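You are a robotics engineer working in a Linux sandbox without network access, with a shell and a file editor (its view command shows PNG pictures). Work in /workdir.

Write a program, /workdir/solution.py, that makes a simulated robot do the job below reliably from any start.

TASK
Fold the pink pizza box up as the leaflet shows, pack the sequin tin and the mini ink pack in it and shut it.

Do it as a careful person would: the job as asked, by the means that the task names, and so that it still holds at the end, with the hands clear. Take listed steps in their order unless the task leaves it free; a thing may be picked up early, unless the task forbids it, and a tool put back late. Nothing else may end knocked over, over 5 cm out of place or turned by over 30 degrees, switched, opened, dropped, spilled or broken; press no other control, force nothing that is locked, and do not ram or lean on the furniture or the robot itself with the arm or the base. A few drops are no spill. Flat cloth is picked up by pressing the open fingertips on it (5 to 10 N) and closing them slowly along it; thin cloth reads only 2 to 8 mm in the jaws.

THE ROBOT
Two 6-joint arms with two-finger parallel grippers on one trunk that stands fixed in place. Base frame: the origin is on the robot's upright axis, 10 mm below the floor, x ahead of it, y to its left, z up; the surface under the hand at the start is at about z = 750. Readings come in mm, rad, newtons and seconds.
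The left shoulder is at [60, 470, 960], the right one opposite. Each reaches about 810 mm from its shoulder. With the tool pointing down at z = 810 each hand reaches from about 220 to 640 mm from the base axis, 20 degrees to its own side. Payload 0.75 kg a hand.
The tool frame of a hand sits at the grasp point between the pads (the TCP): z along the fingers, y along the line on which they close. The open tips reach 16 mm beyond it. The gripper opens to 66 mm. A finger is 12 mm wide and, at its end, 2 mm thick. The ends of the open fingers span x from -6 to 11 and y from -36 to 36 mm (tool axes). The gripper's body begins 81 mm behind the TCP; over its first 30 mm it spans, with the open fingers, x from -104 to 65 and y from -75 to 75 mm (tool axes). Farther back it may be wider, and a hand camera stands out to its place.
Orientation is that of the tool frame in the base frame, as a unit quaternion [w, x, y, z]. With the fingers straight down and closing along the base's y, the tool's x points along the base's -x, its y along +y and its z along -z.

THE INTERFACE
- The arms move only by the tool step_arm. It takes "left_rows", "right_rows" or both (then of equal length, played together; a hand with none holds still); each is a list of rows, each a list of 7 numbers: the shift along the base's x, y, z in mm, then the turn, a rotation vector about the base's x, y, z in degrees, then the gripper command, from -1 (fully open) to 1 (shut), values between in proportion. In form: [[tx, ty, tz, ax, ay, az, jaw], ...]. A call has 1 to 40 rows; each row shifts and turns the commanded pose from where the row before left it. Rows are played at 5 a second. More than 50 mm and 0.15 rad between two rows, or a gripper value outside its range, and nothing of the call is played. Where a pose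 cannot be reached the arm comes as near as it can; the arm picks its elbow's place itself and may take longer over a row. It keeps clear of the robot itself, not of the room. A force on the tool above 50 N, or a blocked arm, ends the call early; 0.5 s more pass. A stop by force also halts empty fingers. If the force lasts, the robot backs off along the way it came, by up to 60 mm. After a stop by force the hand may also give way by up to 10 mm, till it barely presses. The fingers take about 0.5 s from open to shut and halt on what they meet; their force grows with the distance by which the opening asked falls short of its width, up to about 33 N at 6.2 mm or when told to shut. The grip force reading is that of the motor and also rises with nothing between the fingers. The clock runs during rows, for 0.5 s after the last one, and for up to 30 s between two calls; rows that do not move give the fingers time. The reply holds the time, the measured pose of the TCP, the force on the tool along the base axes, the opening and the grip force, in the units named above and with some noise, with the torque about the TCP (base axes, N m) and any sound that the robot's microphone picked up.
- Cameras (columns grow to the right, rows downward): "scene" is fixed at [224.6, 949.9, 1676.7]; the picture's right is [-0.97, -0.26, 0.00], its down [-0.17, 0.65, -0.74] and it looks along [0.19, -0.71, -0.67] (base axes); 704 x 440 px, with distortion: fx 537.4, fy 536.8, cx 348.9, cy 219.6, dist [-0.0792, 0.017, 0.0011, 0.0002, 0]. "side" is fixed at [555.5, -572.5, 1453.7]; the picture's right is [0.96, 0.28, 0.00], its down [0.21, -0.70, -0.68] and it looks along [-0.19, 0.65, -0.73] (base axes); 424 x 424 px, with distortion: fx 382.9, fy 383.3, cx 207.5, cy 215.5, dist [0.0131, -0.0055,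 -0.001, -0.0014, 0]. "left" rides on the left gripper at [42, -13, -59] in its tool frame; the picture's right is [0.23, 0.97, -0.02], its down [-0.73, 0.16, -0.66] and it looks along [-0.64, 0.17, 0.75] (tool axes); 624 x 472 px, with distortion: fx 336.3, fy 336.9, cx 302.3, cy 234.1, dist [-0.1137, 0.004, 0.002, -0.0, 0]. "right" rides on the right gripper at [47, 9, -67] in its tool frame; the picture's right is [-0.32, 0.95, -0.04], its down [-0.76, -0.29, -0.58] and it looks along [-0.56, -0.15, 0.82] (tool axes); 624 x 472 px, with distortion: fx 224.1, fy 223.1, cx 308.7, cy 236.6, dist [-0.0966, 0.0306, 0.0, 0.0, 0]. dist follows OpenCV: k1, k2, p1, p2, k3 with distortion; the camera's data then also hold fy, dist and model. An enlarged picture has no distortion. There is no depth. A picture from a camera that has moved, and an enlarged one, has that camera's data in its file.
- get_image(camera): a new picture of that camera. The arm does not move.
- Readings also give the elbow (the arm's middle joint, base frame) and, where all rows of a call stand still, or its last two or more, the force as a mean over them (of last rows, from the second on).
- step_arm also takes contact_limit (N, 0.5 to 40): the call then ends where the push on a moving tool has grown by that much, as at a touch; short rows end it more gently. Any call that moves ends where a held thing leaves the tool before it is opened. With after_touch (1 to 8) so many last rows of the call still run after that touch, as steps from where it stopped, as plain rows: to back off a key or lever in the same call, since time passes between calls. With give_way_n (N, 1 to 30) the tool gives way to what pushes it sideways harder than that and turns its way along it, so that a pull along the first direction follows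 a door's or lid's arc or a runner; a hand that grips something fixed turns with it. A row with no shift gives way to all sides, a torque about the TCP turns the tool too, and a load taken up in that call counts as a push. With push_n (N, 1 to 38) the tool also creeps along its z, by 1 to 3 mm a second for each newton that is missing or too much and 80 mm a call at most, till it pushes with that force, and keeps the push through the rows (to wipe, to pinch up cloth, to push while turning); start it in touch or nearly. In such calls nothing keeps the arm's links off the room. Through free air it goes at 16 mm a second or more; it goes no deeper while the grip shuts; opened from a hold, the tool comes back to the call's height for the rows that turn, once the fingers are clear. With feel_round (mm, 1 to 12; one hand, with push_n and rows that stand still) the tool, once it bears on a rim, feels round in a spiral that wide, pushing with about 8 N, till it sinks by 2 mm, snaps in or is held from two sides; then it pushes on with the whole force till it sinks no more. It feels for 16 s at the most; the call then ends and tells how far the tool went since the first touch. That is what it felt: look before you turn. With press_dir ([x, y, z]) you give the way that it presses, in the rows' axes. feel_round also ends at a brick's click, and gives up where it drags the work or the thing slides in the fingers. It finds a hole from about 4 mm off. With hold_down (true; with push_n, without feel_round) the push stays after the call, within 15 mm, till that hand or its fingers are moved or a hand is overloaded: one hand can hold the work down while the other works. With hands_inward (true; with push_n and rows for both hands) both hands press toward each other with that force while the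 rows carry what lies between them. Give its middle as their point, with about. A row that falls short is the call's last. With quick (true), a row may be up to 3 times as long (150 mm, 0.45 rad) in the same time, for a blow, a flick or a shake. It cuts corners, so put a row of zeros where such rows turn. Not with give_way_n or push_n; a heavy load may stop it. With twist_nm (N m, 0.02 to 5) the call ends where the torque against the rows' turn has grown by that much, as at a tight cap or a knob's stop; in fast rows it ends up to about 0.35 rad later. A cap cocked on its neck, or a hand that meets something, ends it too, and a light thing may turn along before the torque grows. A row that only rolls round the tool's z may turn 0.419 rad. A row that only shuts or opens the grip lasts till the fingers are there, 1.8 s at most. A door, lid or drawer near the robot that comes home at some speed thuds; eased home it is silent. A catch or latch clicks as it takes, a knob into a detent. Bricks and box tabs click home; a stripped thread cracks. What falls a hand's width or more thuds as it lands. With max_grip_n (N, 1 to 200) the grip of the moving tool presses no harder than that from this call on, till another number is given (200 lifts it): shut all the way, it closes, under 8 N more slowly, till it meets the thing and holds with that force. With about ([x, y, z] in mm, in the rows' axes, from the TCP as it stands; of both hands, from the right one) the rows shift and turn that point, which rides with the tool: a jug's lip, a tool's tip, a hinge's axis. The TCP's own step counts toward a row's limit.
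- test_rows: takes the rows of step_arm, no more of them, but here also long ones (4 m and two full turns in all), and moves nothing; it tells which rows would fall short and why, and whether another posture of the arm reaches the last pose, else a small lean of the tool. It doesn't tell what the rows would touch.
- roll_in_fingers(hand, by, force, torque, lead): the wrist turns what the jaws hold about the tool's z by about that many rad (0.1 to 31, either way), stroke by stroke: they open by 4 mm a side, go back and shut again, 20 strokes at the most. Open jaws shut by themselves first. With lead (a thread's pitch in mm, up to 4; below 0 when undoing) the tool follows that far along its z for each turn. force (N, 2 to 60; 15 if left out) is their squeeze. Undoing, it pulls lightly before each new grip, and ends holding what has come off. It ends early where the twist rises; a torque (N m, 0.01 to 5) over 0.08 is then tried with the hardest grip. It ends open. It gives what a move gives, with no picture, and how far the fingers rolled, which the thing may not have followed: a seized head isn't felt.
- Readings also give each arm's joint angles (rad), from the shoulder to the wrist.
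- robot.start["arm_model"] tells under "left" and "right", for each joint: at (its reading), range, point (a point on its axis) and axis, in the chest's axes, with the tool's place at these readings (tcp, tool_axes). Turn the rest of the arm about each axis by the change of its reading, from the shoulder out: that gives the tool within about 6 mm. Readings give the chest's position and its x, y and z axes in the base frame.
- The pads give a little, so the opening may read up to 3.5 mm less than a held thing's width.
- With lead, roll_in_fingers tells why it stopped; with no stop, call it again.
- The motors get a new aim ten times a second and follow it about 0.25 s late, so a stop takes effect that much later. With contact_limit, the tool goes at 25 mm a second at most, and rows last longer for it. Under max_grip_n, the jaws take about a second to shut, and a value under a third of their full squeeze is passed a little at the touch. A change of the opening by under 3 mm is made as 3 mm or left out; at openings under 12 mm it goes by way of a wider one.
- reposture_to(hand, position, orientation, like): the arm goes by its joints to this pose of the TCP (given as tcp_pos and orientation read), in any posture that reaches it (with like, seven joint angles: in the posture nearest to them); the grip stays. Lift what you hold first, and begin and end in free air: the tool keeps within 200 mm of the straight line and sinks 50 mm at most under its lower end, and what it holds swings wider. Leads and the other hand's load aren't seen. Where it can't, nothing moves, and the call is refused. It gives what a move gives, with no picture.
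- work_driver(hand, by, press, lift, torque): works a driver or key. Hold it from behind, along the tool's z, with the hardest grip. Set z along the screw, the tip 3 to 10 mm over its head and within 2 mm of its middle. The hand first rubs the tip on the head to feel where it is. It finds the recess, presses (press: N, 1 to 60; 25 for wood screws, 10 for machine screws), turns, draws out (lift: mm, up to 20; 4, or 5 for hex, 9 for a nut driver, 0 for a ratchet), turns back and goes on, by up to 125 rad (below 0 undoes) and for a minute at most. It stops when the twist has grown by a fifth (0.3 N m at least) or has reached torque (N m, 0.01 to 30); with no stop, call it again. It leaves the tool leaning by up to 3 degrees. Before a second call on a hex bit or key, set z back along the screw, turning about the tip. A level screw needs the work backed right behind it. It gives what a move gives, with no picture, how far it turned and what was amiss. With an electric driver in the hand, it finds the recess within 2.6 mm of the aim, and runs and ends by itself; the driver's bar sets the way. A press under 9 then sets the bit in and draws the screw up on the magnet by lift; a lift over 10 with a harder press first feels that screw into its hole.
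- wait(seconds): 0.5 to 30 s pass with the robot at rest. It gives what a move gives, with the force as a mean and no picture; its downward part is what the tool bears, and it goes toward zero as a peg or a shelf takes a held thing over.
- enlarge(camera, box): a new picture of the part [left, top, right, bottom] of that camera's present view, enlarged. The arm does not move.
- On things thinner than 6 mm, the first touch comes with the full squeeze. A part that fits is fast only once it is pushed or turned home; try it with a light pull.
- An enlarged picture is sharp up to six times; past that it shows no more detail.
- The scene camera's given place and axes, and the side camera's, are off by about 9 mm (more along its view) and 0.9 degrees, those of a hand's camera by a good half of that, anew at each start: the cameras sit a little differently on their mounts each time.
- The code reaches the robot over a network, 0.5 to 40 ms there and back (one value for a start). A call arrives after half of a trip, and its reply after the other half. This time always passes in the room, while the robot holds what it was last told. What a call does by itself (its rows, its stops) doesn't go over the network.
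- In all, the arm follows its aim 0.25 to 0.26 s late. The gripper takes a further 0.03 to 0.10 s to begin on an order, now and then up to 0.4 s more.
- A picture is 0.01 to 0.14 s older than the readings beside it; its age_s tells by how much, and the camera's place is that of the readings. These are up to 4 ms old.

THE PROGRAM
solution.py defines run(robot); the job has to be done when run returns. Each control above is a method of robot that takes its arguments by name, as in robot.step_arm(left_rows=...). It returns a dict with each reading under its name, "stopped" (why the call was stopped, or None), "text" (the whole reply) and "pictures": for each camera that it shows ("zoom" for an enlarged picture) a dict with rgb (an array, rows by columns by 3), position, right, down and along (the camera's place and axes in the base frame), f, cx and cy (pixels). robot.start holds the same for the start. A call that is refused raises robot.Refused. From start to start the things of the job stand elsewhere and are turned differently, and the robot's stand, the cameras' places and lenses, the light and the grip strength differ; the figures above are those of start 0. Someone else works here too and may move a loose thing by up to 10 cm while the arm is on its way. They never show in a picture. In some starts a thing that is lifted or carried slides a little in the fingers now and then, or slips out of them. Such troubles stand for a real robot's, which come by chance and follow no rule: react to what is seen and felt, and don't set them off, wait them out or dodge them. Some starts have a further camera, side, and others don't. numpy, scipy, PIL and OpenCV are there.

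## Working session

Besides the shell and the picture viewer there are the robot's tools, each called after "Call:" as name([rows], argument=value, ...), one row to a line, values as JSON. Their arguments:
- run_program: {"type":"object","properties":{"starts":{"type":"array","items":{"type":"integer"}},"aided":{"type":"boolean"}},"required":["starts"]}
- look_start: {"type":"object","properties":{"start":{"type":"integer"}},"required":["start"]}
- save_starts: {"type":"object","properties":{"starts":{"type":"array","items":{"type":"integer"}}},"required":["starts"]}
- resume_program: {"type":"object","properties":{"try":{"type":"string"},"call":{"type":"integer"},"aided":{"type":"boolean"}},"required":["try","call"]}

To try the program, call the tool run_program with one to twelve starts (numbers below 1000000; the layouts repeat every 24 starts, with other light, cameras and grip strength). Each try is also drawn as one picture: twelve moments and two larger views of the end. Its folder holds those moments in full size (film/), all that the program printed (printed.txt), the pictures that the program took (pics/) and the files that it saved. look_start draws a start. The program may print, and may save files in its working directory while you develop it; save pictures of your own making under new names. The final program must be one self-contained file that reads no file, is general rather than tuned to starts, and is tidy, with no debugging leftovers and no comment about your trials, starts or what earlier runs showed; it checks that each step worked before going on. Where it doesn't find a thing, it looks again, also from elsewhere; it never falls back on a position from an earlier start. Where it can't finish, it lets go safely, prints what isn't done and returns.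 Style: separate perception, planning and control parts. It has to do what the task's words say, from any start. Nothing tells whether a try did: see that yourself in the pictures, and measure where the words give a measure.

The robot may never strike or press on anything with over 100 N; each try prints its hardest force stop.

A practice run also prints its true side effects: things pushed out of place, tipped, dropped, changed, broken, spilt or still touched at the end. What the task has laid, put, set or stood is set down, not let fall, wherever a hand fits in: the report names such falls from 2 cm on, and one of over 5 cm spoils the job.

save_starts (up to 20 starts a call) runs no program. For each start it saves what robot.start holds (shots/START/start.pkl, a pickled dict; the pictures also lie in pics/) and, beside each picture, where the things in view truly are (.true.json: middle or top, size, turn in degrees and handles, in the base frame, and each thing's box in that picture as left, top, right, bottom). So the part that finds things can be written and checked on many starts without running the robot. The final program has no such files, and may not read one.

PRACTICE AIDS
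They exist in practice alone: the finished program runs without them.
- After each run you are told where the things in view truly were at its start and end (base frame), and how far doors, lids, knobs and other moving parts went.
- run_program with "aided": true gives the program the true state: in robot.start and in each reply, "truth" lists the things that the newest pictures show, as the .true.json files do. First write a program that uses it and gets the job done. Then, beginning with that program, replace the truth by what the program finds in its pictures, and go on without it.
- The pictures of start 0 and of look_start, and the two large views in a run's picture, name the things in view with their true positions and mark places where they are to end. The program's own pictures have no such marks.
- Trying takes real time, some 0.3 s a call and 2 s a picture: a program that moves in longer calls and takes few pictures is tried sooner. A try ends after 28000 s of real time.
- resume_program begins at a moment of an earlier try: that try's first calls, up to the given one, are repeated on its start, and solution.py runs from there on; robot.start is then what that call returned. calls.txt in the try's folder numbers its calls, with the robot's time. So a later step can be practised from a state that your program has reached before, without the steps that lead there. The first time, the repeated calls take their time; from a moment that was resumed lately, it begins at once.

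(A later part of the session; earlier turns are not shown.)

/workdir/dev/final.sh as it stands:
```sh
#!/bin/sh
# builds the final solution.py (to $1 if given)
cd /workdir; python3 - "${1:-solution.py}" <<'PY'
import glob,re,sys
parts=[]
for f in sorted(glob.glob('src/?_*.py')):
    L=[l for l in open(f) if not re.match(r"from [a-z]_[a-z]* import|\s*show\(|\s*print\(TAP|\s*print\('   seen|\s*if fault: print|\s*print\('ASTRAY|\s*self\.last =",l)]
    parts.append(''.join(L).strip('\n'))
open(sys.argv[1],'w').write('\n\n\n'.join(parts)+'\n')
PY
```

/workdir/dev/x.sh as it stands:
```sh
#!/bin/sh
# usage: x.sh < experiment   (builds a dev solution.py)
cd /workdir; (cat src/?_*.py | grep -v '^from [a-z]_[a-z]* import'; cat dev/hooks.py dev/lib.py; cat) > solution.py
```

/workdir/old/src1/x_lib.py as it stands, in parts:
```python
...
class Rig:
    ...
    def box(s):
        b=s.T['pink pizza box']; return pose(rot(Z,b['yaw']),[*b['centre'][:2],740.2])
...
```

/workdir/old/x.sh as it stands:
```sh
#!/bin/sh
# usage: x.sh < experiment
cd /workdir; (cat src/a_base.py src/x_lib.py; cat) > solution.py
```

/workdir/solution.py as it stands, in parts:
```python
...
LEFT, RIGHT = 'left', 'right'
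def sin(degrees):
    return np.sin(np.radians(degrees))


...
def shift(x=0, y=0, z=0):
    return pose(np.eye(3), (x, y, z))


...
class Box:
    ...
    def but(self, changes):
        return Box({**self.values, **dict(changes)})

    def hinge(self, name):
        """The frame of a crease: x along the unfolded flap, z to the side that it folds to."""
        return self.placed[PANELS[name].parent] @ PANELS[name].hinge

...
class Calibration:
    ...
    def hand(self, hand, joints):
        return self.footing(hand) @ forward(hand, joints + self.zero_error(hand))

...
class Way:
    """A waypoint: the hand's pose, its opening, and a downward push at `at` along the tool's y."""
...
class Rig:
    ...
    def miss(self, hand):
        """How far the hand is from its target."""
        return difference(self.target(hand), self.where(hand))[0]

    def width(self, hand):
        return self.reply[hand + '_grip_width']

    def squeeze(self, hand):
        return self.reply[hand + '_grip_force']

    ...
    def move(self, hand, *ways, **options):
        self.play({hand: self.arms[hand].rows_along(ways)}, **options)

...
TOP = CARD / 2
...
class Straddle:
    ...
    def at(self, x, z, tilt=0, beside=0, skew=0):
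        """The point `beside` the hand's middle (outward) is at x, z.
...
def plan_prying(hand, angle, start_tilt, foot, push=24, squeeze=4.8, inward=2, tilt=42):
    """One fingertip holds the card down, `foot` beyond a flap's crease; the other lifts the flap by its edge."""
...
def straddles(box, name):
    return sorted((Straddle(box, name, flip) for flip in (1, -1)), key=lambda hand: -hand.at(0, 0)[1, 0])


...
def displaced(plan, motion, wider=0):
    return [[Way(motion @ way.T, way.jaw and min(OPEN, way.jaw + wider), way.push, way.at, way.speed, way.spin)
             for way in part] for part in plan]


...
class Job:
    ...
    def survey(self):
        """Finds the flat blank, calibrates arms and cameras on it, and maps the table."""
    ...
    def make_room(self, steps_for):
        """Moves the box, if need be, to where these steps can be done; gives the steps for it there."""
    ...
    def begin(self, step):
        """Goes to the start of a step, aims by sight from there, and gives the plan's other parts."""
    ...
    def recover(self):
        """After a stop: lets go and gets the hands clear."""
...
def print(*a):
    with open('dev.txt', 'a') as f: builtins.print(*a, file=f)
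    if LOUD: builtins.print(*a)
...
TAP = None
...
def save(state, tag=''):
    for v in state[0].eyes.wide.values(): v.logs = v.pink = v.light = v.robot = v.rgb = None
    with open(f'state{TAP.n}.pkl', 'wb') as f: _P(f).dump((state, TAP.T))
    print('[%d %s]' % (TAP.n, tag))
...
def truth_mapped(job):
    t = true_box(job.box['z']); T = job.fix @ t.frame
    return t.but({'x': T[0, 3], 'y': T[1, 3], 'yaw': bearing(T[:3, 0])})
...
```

```bash
cd /workdir/dev; cat >> qlib.py <<'E'
def trial(job, name, tag, tilt0=-2.4, foot=-1, push=24, squeeze=4.8, inward=2, slow=1, regrip=None, late=0, first=False):
    rig, outward = job.rig, job.box.hinge(name)[:3, 0]
    def plan(hand):
        held = hand.length - foot; gap = held + 4
        def way(x, z, tilt, width, jaw=None, push=0, **pace): return Way(hand.at(x, z, tilt, -width / 2), jaw, push, -hand.flip * width / 2, **pace)
        touch, press = ([way(foot, TOP, tilt0, gap, push=f, speed=3) for f in fs] for fs in ((0, 7, 7), (push, push)))
        if first: press += [way(foot, TOP, tilt0, gap, held - squeeze, push)] * 3
        pinch = [way(foot - inward, TOP, tilt0, held, held - squeeze, push)] * 4
        ts = [*np.repeat(np.arange(tilt0, 0.1, 0.3), slow), 0.5, 1.4, 3, 5, 7.5, 10]
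        if regrip: ts = sorted(ts + [regrip] * 4)
        lift = [way(foot - inward - late * min(1, (t - tilt0) / 3), TOP + 3 * sin(t), t, held, held - squeeze - 3.3 if regrip and t >= regrip else None, push) for t in ts]
        back = [way(foot - inward - late, TOP, t, held, push=push) for t in (7, 4, 2, 0, -1.5)]
        return [way(foot, 7, tilt0, gap, gap)], touch, press + pinch, lift, back + [way(foot - 2, 5, 0, held)] * 2 + [way(foot, 12, 0, gap, gap)] * 2
    touch, *parts = job.begin((LEFT, [plan(h) for h in straddles(job.box, name)]))
    rig.move(LEFT, *touch); miss = rig.miss(LEFT) * [1, 1, 0]
    pinch, lift, back = displaced(parts, shift(*miss), -miss @ outward)
    pos = lambda: np.array(TAP.T['pink pizza box']['centre']) @ outward
    b0, a0 = pos(), TAP.T[name]['now']; rig.move(LEFT, *pinch); s = 'w%.1f/%.0f e%.0f B%.0f' % (rig.width(LEFT), rig.squeeze(LEFT), rig.miss(LEFT) @ outward, pos() - b0)
    rig.move(LEFT, *lift); print(tag, s, '> w%.1f/%.0f e%.0f B%.0f' % (rig.width(LEFT), rig.squeeze(LEFT), rig.miss(LEFT) @ outward, pos() - b0), 'A %.0f>%.0f' % (a0, TAP.T[name]['now']))
    rig.move(LEFT, *back); job.box = truth_mapped(job).but({name: 0})
def trials(robot, variants, rounds, name='right side'):
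    job = Job(robot); job.survey(); job.space.slips = 1; save((job, 1), 'survey')
    for r in range(rounds):
        for tag, k in variants.items():
            try:
                job.make_room(lambda box: [(LEFT, [plan_prying(h, 0, -2.4, -1, tilt=10) for h in straddles(box, name)])])
                trial(job, name, tag, **k)
            except Trouble as e: print(tag, e); job.recover(); job.box = truth_mapped(job)
E
(cat qlib.py; cat <<'E'
def main(robot):
    trials(robot, dict(base={}, slow=dict(slow=3), regrip=dict(regrip=-1.5, foot=-3), push=dict(push=33), inward=dict(inward=5), late=dict(inward=0, late=4), big=dict(squeeze=8, foot=-4, tilt0=-1.9), first=dict(first=True)), 4)
E
) | ./x.sh
```

```text
(no output)
```

Call:
run_program(starts=[271,265], aided=true)

```text
start 271: the program ran to its end; ended at 672 s after 412 calls; force stops 0; side effects: the hand isn't clear of swap box; picture: runs/095_start271/film.png
truly, at the start (base frame, mm): pink pizza box middle [365.0, 43.0, 741.0], turned -3.0 degrees; sequin tin middle [318.0, -362.0, 756.0], turned -56.0 degrees; pink pizza box inside top [365.0, 45.0, 742.0], turned -3.0 degrees; mini ink pack middle [277.0, -282.0, 756.0], turned 89.0 degrees; pink pizza box left front ear middle [253.0, -42.0, 741.0], turned to -0.0 degrees (shut 90.0, open 0.0); pink pizza box left side middle [258.0, 50.0, 741.0], turned to -0.0 degrees (shut 90.0, open 0.0); pink pizza box front wall middle [359.0, -47.0, 741.0], turned to -0.0 degrees (shut 90.0, open 0.0); pink pizza box wall top middle [358.0, -76.0, 741.0], turned to -0.0 degrees (shut 90.0, open 0.0); pink pizza box inner wall middle [356.0, -103.0, 741.0], turned to 0.0 degrees (shut 90.0, open 0.0); pink pizza box left back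 ear middle [263.0, 139.0, 741.0], turned to 0.0 degrees (shut 90.0, open 0.0); pink pizza box back wall middle [370.0, 134.0, 741.0], turned to -0.0 degrees (shut 90.0, open 0.0); pink pizza box right front ear middle [466.0, -54.0, 741.0], turned to -0.0 degrees (shut 90.0, open 0.0); pink pizza box right side middle [471.0, 37.0, 741.0], turned to -0.0 degrees (shut 90.0, open 0.0); pink pizza box right back ear middle [476.0, 127.0, 741.0], turned to 0.0 degrees (shut 90.0, open 0.0); pink pizza box left lid wing middle [278.0, 230.0, 741.0], turned to 0.0 degrees (shut 90.0, open 0.0); pink pizza box lid middle [375.0, 221.0, 741.0], turned to 0.0 degrees (shut 90.0, open 0.0)
truly, at the end (base frame, mm): pink pizza box middle [264.0, 120.0, 741.0], turned 15.0 degrees; sequin tin middle [318.0, -362.0, 756.0], turned -56.0 degrees; pink pizza box inside top [264.0, 121.0, 742.0], turned 15.0 degrees; mini ink pack middle [277.0, -282.0, 756.0], turned 89.0 degrees; pink pizza box right side middle [368.0, 147.0, 741.0], turned to -0.0 degrees (shut 90.0, open 0.0); pink pizza box right front ear middle [390.0, 58.0, 741.0], turned to 0.6 degrees (shut 90.0, open 0.0); pink pizza box right back ear middle [345.0, 234.0, 741.0], turned to 0.6 degrees (shut 90.0, open 0.0); pink pizza box front wall middle [287.0, 32.0, 741.0], turned to 0.3 degrees (shut 90.0, open 0.0); pink pizza box back wall middle [241.0, 208.0, 741.0], turned to 0.0 degrees (shut 90.0, open 0.0); pink pizza box wall top middle [294.0, 5.0, 741.0], turned to -0.0 degrees (shut 90.0, open 0.0); pink pizza box inner wall middle [301.0, -22.0, 741.0], turned to -0.0 degrees (shut 90.0, open 0.0); pink pizza box right lid wing middle [312.0, 320.0, 741.0], turned to 0.1 degrees (shut 90.0, open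 0.0); pink pizza box lid middle [219.0, 292.0, 741.0], turned to -0.0 degrees (shut 90.0, open 0.0); pink pizza box left side middle [160.0, 93.0, 741.0], turned to 0.0 degrees (shut 90.0, open 0.0); pink pizza box left front ear middle [184.0, 4.0, 741.0], turned to 0.2 degrees (shut 90.0, open 0.0); pink pizza box left back ear middle [138.0, 180.0, 741.0], turned to 0.0 degrees (shut 90.0, open 0.0)
truly, parts that move: pink pizza box left front ear turns from 90 (shut) to 0 (open) degrees: -0 at the start, -0 to 0.2 on the way, 0.2 at the end; pink pizza box left side turns from 90 (shut) to 0 (open) degrees: -0 at the start, -0 to 0.1 on the way, 0 at the end; pink pizza box front wall turns from 90 (shut) to 0 (open) degrees: -0 at the start, -0 to 0.5 on the way, 0.3 at the end; pink pizza box wall top turns from 90 (shut) to 0 (open) degrees: -0 at the start, -0 to -0 on the way, -0 at the end; pink pizza box inner wall turns from 90 (shut) to 0 (open) degrees: 0 at the start, 0 to 0 on the way, -0 at the end; pink pizza box left back ear turns from 90 (shut) to 0 (open) degrees: 0 at the start, 0 to 0.1 on the way, 0 at the end; pink pizza box back wall turns from 90 (shut) to 0 (open) degrees: -0 at the start, -0 to -0 on the way, 0 at the end; pink pizza box right front ear turns from 90 (shut) to 0 (open) degrees: -0 at the start, -0 to 0.9 on the way, 0.6 at the end

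start 265: the program ran to its end; ended at 632 s after 404 calls; force stops 3, the hardest at 56 N; side effects: the hand isn't clear of swap box; picture: runs/095_start265/film.png
truly, at the start (base frame, mm): pink pizza box middle [386.0, 236.0, 748.0], turned 30.0 degrees; sequin tin middle [458.0, -25.0, 764.0], turned 148.0 degrees; pink pizza box inside top [386.0, 237.0, 749.0], turned 30.0 degrees; mini ink pack middle [357.0, -21.0, 765.0], turned 96.0 degrees; small project board middle [395.0, -15.0, 752.0], turned 92.0 degrees; pizza box leaflet middle [625.0, 348.0, 880.0], turned -79.0 degrees; pink pizza box right back ear middle [433.0, 367.0, 748.0], turned to -0.0 degrees (shut 90.0, open 0.0); pink pizza box left front ear middle [340.0, 103.0, 748.0], turned to -0.0 degrees (shut 90.0, open 0.0); pink pizza box right side middle [479.0, 290.0, 748.0], turned to -0.0 degrees (shut 90.0, open 0.0); pink pizza box right lid wing middle [379.0, 441.0, 748.0], turned to -0.0 degrees (shut 90.0, open 0.0); pink pizza box back wall middle [340.0, 314.0, 748.0], turned to 0.0 degrees (shut 90.0, open 0.0); pink pizza box lid middle [297.0, 389.0, 748.0], turned to -0.0 degrees (shut 90.0, open 0.0); pink pizza box inner wall middle [460.0, 109.0, 748.0], turned to -0.0 degrees (shut 90.0, open 0.0); pink pizza box wall top middle [446.0, 133.0, 748.0], turned to -0.0 degrees (shut 90.0, open 0.0); pink pizza box right front ear middle [524.0, 210.0, 748.0], turned to -0.0 degrees (shut 90.0, open 0.0); pink pizza box front wall middle [432.0, 157.0, 748.0], turned to 0.0 degrees (shut 90.0, open 0.0)
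truly, at the end (base frame, mm): pink pizza box middle [333.0, 211.0, 748.0], turned 45.0 degrees; sequin tin middle [458.0, -30.0, 764.0], turned 148.0 degrees; pink pizza box inside top [333.0, 212.0, 749.0], turned 45.0 degrees; mini ink pack middle [356.0, -25.0, 765.0], turned 96.0 degrees; pink pizza box right side middle [409.0, 287.0, 748.0], turned to 1.2 degrees (shut 90.0, open 0.0); pink pizza box right front ear middle [474.0, 222.0, 749.0], turned to 0.4 degrees (shut 90.0, open 0.0); pink pizza box right back ear middle [345.0, 350.0, 749.0], turned to 0.1 degrees (shut 90.0, open 0.0); pink pizza box front wall middle [398.0, 147.0, 748.0], turned to 0.0 degrees (shut 90.0, open 0.0); pink pizza box back wall middle [269.0, 275.0, 748.0], turned to -0.0 degrees (shut 90.0, open 0.0); pink pizza box wall top middle [418.0, 127.0, 748.0], turned to -0.0 degrees (shut 90.0, open 0.0); pink pizza box inner wall middle [438.0, 107.0, 748.0], turned to -0.0 degrees (shut 90.0, open 0.0); pink pizza box right lid wing middle [274.0, 408.0, 748.0], turned to 0.0 degrees (shut 90.0, open 0.0); pizza box leaflet middle [625.0, 348.0, 880.0], turned -79.0 degrees; pink pizza box lid middle [208.0, 336.0, 748.0], turned to 0.0 degrees (shut 90.0, open 0.0); pink pizza box left side middle [258.0, 135.0, 748.0], turned to 0.0 degrees (shut 90.0, open 0.0); pink pizza box left front ear middle [323.0, 71.0, 748.0], turned to -0.0 degrees (shut 90.0, open 0.0)
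truly, parts that move: pink pizza box right back ear turns from 90 (shut) to 0 (open) degrees: -0 at the start, -0 to 0.1 on the way, 0.1 at the end; pink pizza box left front ear turns from 90 (shut) to 0 (open) degrees: -0 at the start, -0 to 0.1 on the way, -0 at the end; pink pizza box right side turns from 90 (shut) to 0 (open) degrees: -0 at the start, -0 to 14.4 on the way, 1.2 at the end; pink pizza box right lid wing turns from 90 (shut) to 0 (open) degrees: -0 at the start, -0 to -0 on the way, 0 at the end; pink pizza box back wall turns from 90 (shut) to 0 (open) degrees: 0 at the start, 0 to 0.1 on the way, -0 at the end; pink pizza box lid turns from 90 (shut) to 0 (open) degrees: -0 at the start, -0.1 to -0 on the way, 0 at the end; pink pizza box inner wall turns from 90 (shut) to 0 (open) degrees: -0 at the start, -0.1 to -0 on the way, -0 at the end; pink pizza box wall top turns from 90 (shut) to 0 (open) degrees: -0 at the start, -0.1 to -0 on the way, -0 at the end
```

```bash
cd /workdir; dev/final.sh 2>/dev/null || (cd dev; ./final.sh); paste <(grep ' A ' runs/095_start271/dev.txt | sort -s -k1,1) <(grep ' A ' runs/095_start265/dev.txt | sort -s -k1,1); grep -hv -e ' A ' -e item runs/095*/dev.txt | cut -c1-70 | head -20
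```

```text
base w51.6/4 e2 B-3 > w49.3/0 e-1 B-5 A -0>0	base w53.3/13 e2 B0 > w53.1/12 e2 B0 A -0>13
base w49.9/3 e2 B-2 > w47.8/0 e0 B-3 A -0>0	base w51.9/10 e2 B0 > w51.7/9 e2 B0 A 1>14
base w50.8/8 e1 B0 > w47.3/0 e-1 B-3 A -0>0	base w51.7/10 e1 B0 > w51.4/9 e1 B0 A 1>14
base w51.3/8 e2 B0 > w48.1/0 e0 B-2 A -0>0	base w51.9/10 e2 B0 > w51.7/9 e1 B0 A 1>14
big w51.9/6 e4 B-2 > w49.0/0 e-0 B-3 A -0>0	big w50.7/13 e1 B0 > w50.4/13 e1 B0 A 1>13
big w49.0/4 e2 B-4 > w47.0/0 e0 B-4 A 0>0	big w51.1/10 e2 B0 > w50.8/9 e2 B0 A 1>14
big w49.9/3 e3 B-3 > w47.6/0 e1 B-3 A -0>0	big w52.5/13 e2 B-1 > w52.2/13 e2 B-1 A 1>14
big w50.2/7 e3 B-2 > w47.0/0 e1 B-2 A 0>0	big w51.8/13 e2 B-1 > w51.5/12 e2 B-1 A 1>14
first w49.6/4 e2 B-1 > w47.6/0 e-0 B-2 A -0>0	first w51.7/9 e2 B0 > w51.4/9 e1 B0 A 1>14
first w49.9/3 e2 B-1 > w47.8/0 e-1 B-3 A -0>0	first w52.6/13 e2 B0 > w52.4/12 e2 B0 A 1>14
first w51.0/8 e2 B0 > w47.6/0 e-0 B-2 A -0>0	first w52.9/10 e2 B0 > w52.6/9 e2 B0 A 1>14
first w51.9/6 e4 B-1 > w49.3/0 e2 B-2 A -0>0	first w51.0/9 e1 B0 > w50.5/8 e2 B0 A 1>13
inward w48.1/0 e5 B-3 > w47.3/0 e1 B-4 A -0>0	inward w51.7/14 e4 B0 > w51.2/11 e4 B-1 A 0>13
inward w49.6/3 e3 B-3 > w47.6/0 e0 B-5 A -0>0	inward w52.4/13 e4 B0 > w51.9/12 e5 B0 A 0>14
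inward w51.0/6 e4 B-2 > w48.4/0 e1 B-4 A -0>0	inward w52.5/13 e4 B0 > w52.1/12 e5 B0 A 1>14
inward w49.0/5 e4 B-1 > w49.0/4 e3 B-2 A 1>12	inward w49.8/9 e5 B0 > w49.7/10 e4 B0 A 1>12
late w51.6/8 e1 B0 > w47.8/0 e-1 B-5 A -0>0	late w49.8/6 e-0 B0 > w49.8/5 e4 B0 A 1>12
late w50.2/7 e0 B-1 > w47.0/0 e-0 B-4 A -0>0	late w51.1/10 e-1 B0 > w50.8/8 e3 B0 A 1>14
late w51.0/6 e1 B0 > w47.8/0 e1 B-3 A -0>0	late w52.1/10 e-0 B0 > w51.8/8 e4 B0 A 1>14
late w49.9/8 e0 B0 > w46.4/0 e1 B-2 A 0>0	late w51.5/9 e0 B0 > w51.2/8 e4 B0 A 1>14
push w51.0/8 e2 B0 > w47.3/0 e-2 B-4 A -0>0	push w51.7/10 e2 B0 > w51.2/8 e2 B0 A 1>14
push w51.0/6 e3 B-1 > w50.5/5 e-0 B-3 A -0>12	regrip w53.5/9 e1 B0 > w50.5/9 e2 B-1 A 1>14
push w50.2/10 e2 B0 > w46.1/0 e-1 B-2 A -0>0	regrip w55.7/10 e2 B0 > w49.0/0 e3 B-4 A 1>0
push w51.0/7 e2 B0 > w50.5/6 e1 B0 A 0>12	regrip w53.5/8 e2 B0 > w50.8/8 e3 B0 A 1>14
regrip w53.4/4 e2 B-3 > w47.3/0 e0 B-5 A -0>0	regrip w54.5/9 e2 B0 > w51.4/12 e3 B0 A 1>14
regrip w51.6/4 e2 B-1 > w45.8/0 e-2 B-3 A -0>0	slow w51.2/13 e1 B0 > w51.0/12 e0 B0 A 1>14
regrip w52.8/5 e2 B-3 > w46.7/0 e-1 B-5 A -0>0	slow w51.2/6 e2 B0 > w51.0/5 e2 B0 A 1>14
regrip w53.6/7 e3 B0 > w47.6/0 e1 B-2 A -0>0	slow w51.4/5 e3 B0 > w51.1/4 e2 B0 A 1>13
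slow w50.2/6 e2 B0 > w48.1/0 e-2 B-3 A -0>0	slow w53.1/8 e3 B0 > w52.6/7 e2 B0 A 1>14
slow w49.9/4 e2 B-2 > w47.6/0 e-0 B-4 A -0>0	
slow w51.6/6 e3 B-1 > w48.4/0 e-0 B-3 A -0>0	
slow w50.2/9 e2 B0 > w46.7/0 e-0 B-2 A -0>0	
[73 survey]
  margins -16 11
  margins -16 10
  margins -16 10
  margins -16 11
FAULT 110 stopped in row 5 (left hand): the force on the tool passed i
push stopped in row 5 (left hand): the force on the tool passed its li
  margins -16 10
  margins -17 13
  margins -17 11
  margins -17 12
  margins -17 13
  margins -18 15
  margins -17 12
  margins -19 17
FAULT 194 stopped in row 5 (left hand): the force on the tool passed i
push stopped in row 5 (left hand): the force on the tool passed its li
  margins -19 17
  margins -20 19
  margins -20 20
```

```bash
cd /workdir/dev; ./final.sh /tmp/final.py; python3 lint.py; ./final.sh; cmp ../solution.py ../runs/092_start270/solution.py && echo SAME; diff -r ../src ../src_092 && echo SRC_SAME; wc ../solution.py; ls ../runs | tail -25
```

```text
unused ['__getitem__', 'run']
undefined set()
long []
["print('Trying again:', trouble)", "print(f'Stopped: {trouble}. Not done: ' + '; '.join(name for name, _ in stages[number:]) + '.')", "print('The box is folded, packed and shut.')"]
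SAME
SRC_SAME
  2424  14003 114340 ../solution.py
090_start266
090_start267
090_start268
090_start269
091_start101
091_start108
091_start112
091_start138
091_start157
091_start248
091_start265
092_start270
092_start271
092_start272
092_start273
092_start274
092_start275
092_start276
092_start277
092_start278
092_start279
093_start271
094_start271
095_start265
095_start271
```

```bash
cd /workdir; ls runs/092_start270
```

```text
calls.txt
film
film.png
pics
printed.txt
solution.py
```

```bash
cd /workdir; ls runs/092_start270/film; for s in 270 271 272 273 274 275 276 277 278 279; do echo "== $s"; tail -n 3 runs/092_start$s/printed.txt; done; python3 -c "
from PIL import Image
import glob
for f in sorted(glob.glob('runs/092_start270/film/*'))+['runs/092_start270/film.png']:
    if f.endswith(('png','jpg')): print(f, Image.open(f).size)"
```

```text
00_0s.png
01_36s.png
02_76s.png
03_133s.png
04_214s.png
05_322s.png
06_518s.png
07_731s.png
08_961s.png
09_1135s.png
10_1291s.png
11_1482s.png
== 270
The box is folded, packed and shut.
== 271
Stopped: the right side does not stay up. Not done: fold the side walls up; fold the ears in; raise the front wall; roll the inner wall into its slots; fold the back wall; fold the wings and the flap of the lid; pack the sequin tin; pack the mini ink pack; shut the box.
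== 272
The box is folded, packed and shut.
== 273
The box is folded, packed and shut.
== 274
The box is folded, packed and shut.
== 275
Trying again: the mini ink pack has been moved
The box is folded, packed and shut.
== 276
The box is folded, packed and shut.
== 277
The box is folded, packed and shut.
== 278
Trying again: the mini ink pack has been moved
The box is folded, packed and shut.
== 279
The box is folded, packed and shut.
runs/092_start270/film/00_0s.png (640, 400)
runs/092_start270/film/01_36s.png (640, 400)
runs/092_start270/film/02_76s.png (640, 400)
runs/092_start270/film/03_133s.png (640, 400)
runs/092_start270/film/04_214s.png (640, 400)
runs/092_start270/film/05_322s.png (640, 400)
runs/092_start270/film/06_518s.png (640, 400)
runs/092_start270/film/07_731s.png (640, 400)
runs/092_start270/film/08_961s.png (640, 400)
runs/092_start270/film/09_1135s.png (640, 400)
runs/092_start270/film/10_1291s.png (640, 400)
runs/092_start270/film/11_1482s.png (640, 400)
runs/092_start270/film.png (1280, 1000)
```

View /workdir/runs/092_start270/film.png

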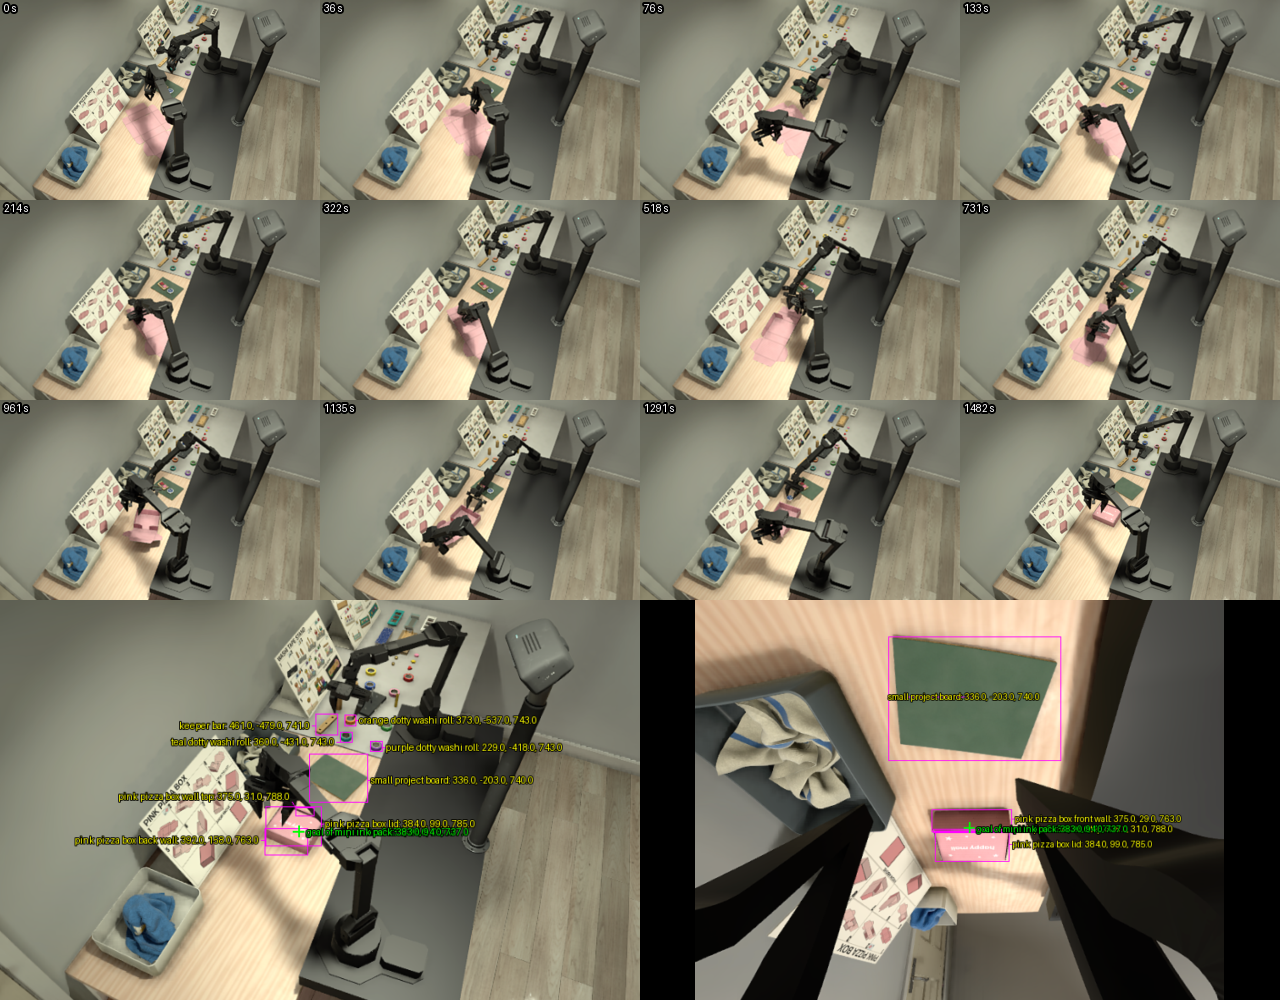

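```bash
cd /workdir; python3 - <<'E'
from PIL import Image, ImageDraw
import glob
W=Image.new('RGB',(5*400,4*302))
for i,s in enumerate(range(270,280)):
    fs=sorted(glob.glob(f'runs/092_start{s}/pics/*.png'))
    print(s,[f.split('/')[-1] for f in fs[-4:]])
    im=Image.open(f'runs/092_start{s}/film.png').crop((695,600,1225,1000)).resize((400,302))
    ImageDraw.Draw(im).text((4,4),str(s),fill=(255,255,255))
    W.paste(im,((i%5)*400,(i//5)*604))
    l=[f for f in fs if 'left' in f][-1]
    W.paste(Image.open(l).convert('RGB').resize((400,302)),((i%5)*400,(i//5)*604+302))
W.save('dev/a.png')
E
```

```text
270 ['627_left.png', '657_right.png', '666_zoom.png', '667_zoom.png']
271 ['503_zoom.png', '513_left.png', '514_zoom.png', '515_zoom.png']
272 ['740_zoom.png', '750_zoom.png', '751_zoom.png', '752_zoom.png']
273 ['710_zoom.png', '720_zoom.png', '721_zoom.png', '722_zoom.png']
274 ['668_zoom.png', '678_zoom.png', '679_zoom.png', '680_zoom.png']
275 ['770_zoom.png', '779_zoom.png', '780_zoom.png', '781_zoom.png']
276 ['738_zoom.png', '747_zoom.png', '748_zoom.png', '749_zoom.png']
277 ['744_zoom.png', '753_zoom.png', '754_zoom.png', '755_zoom.png']
278 ['695_zoom.png', '704_zoom.png', '705_zoom.png', '706_zoom.png']
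279 ['718_zoom.png', '727_zoom.png', '728_zoom.png', '729_zoom.png']
```

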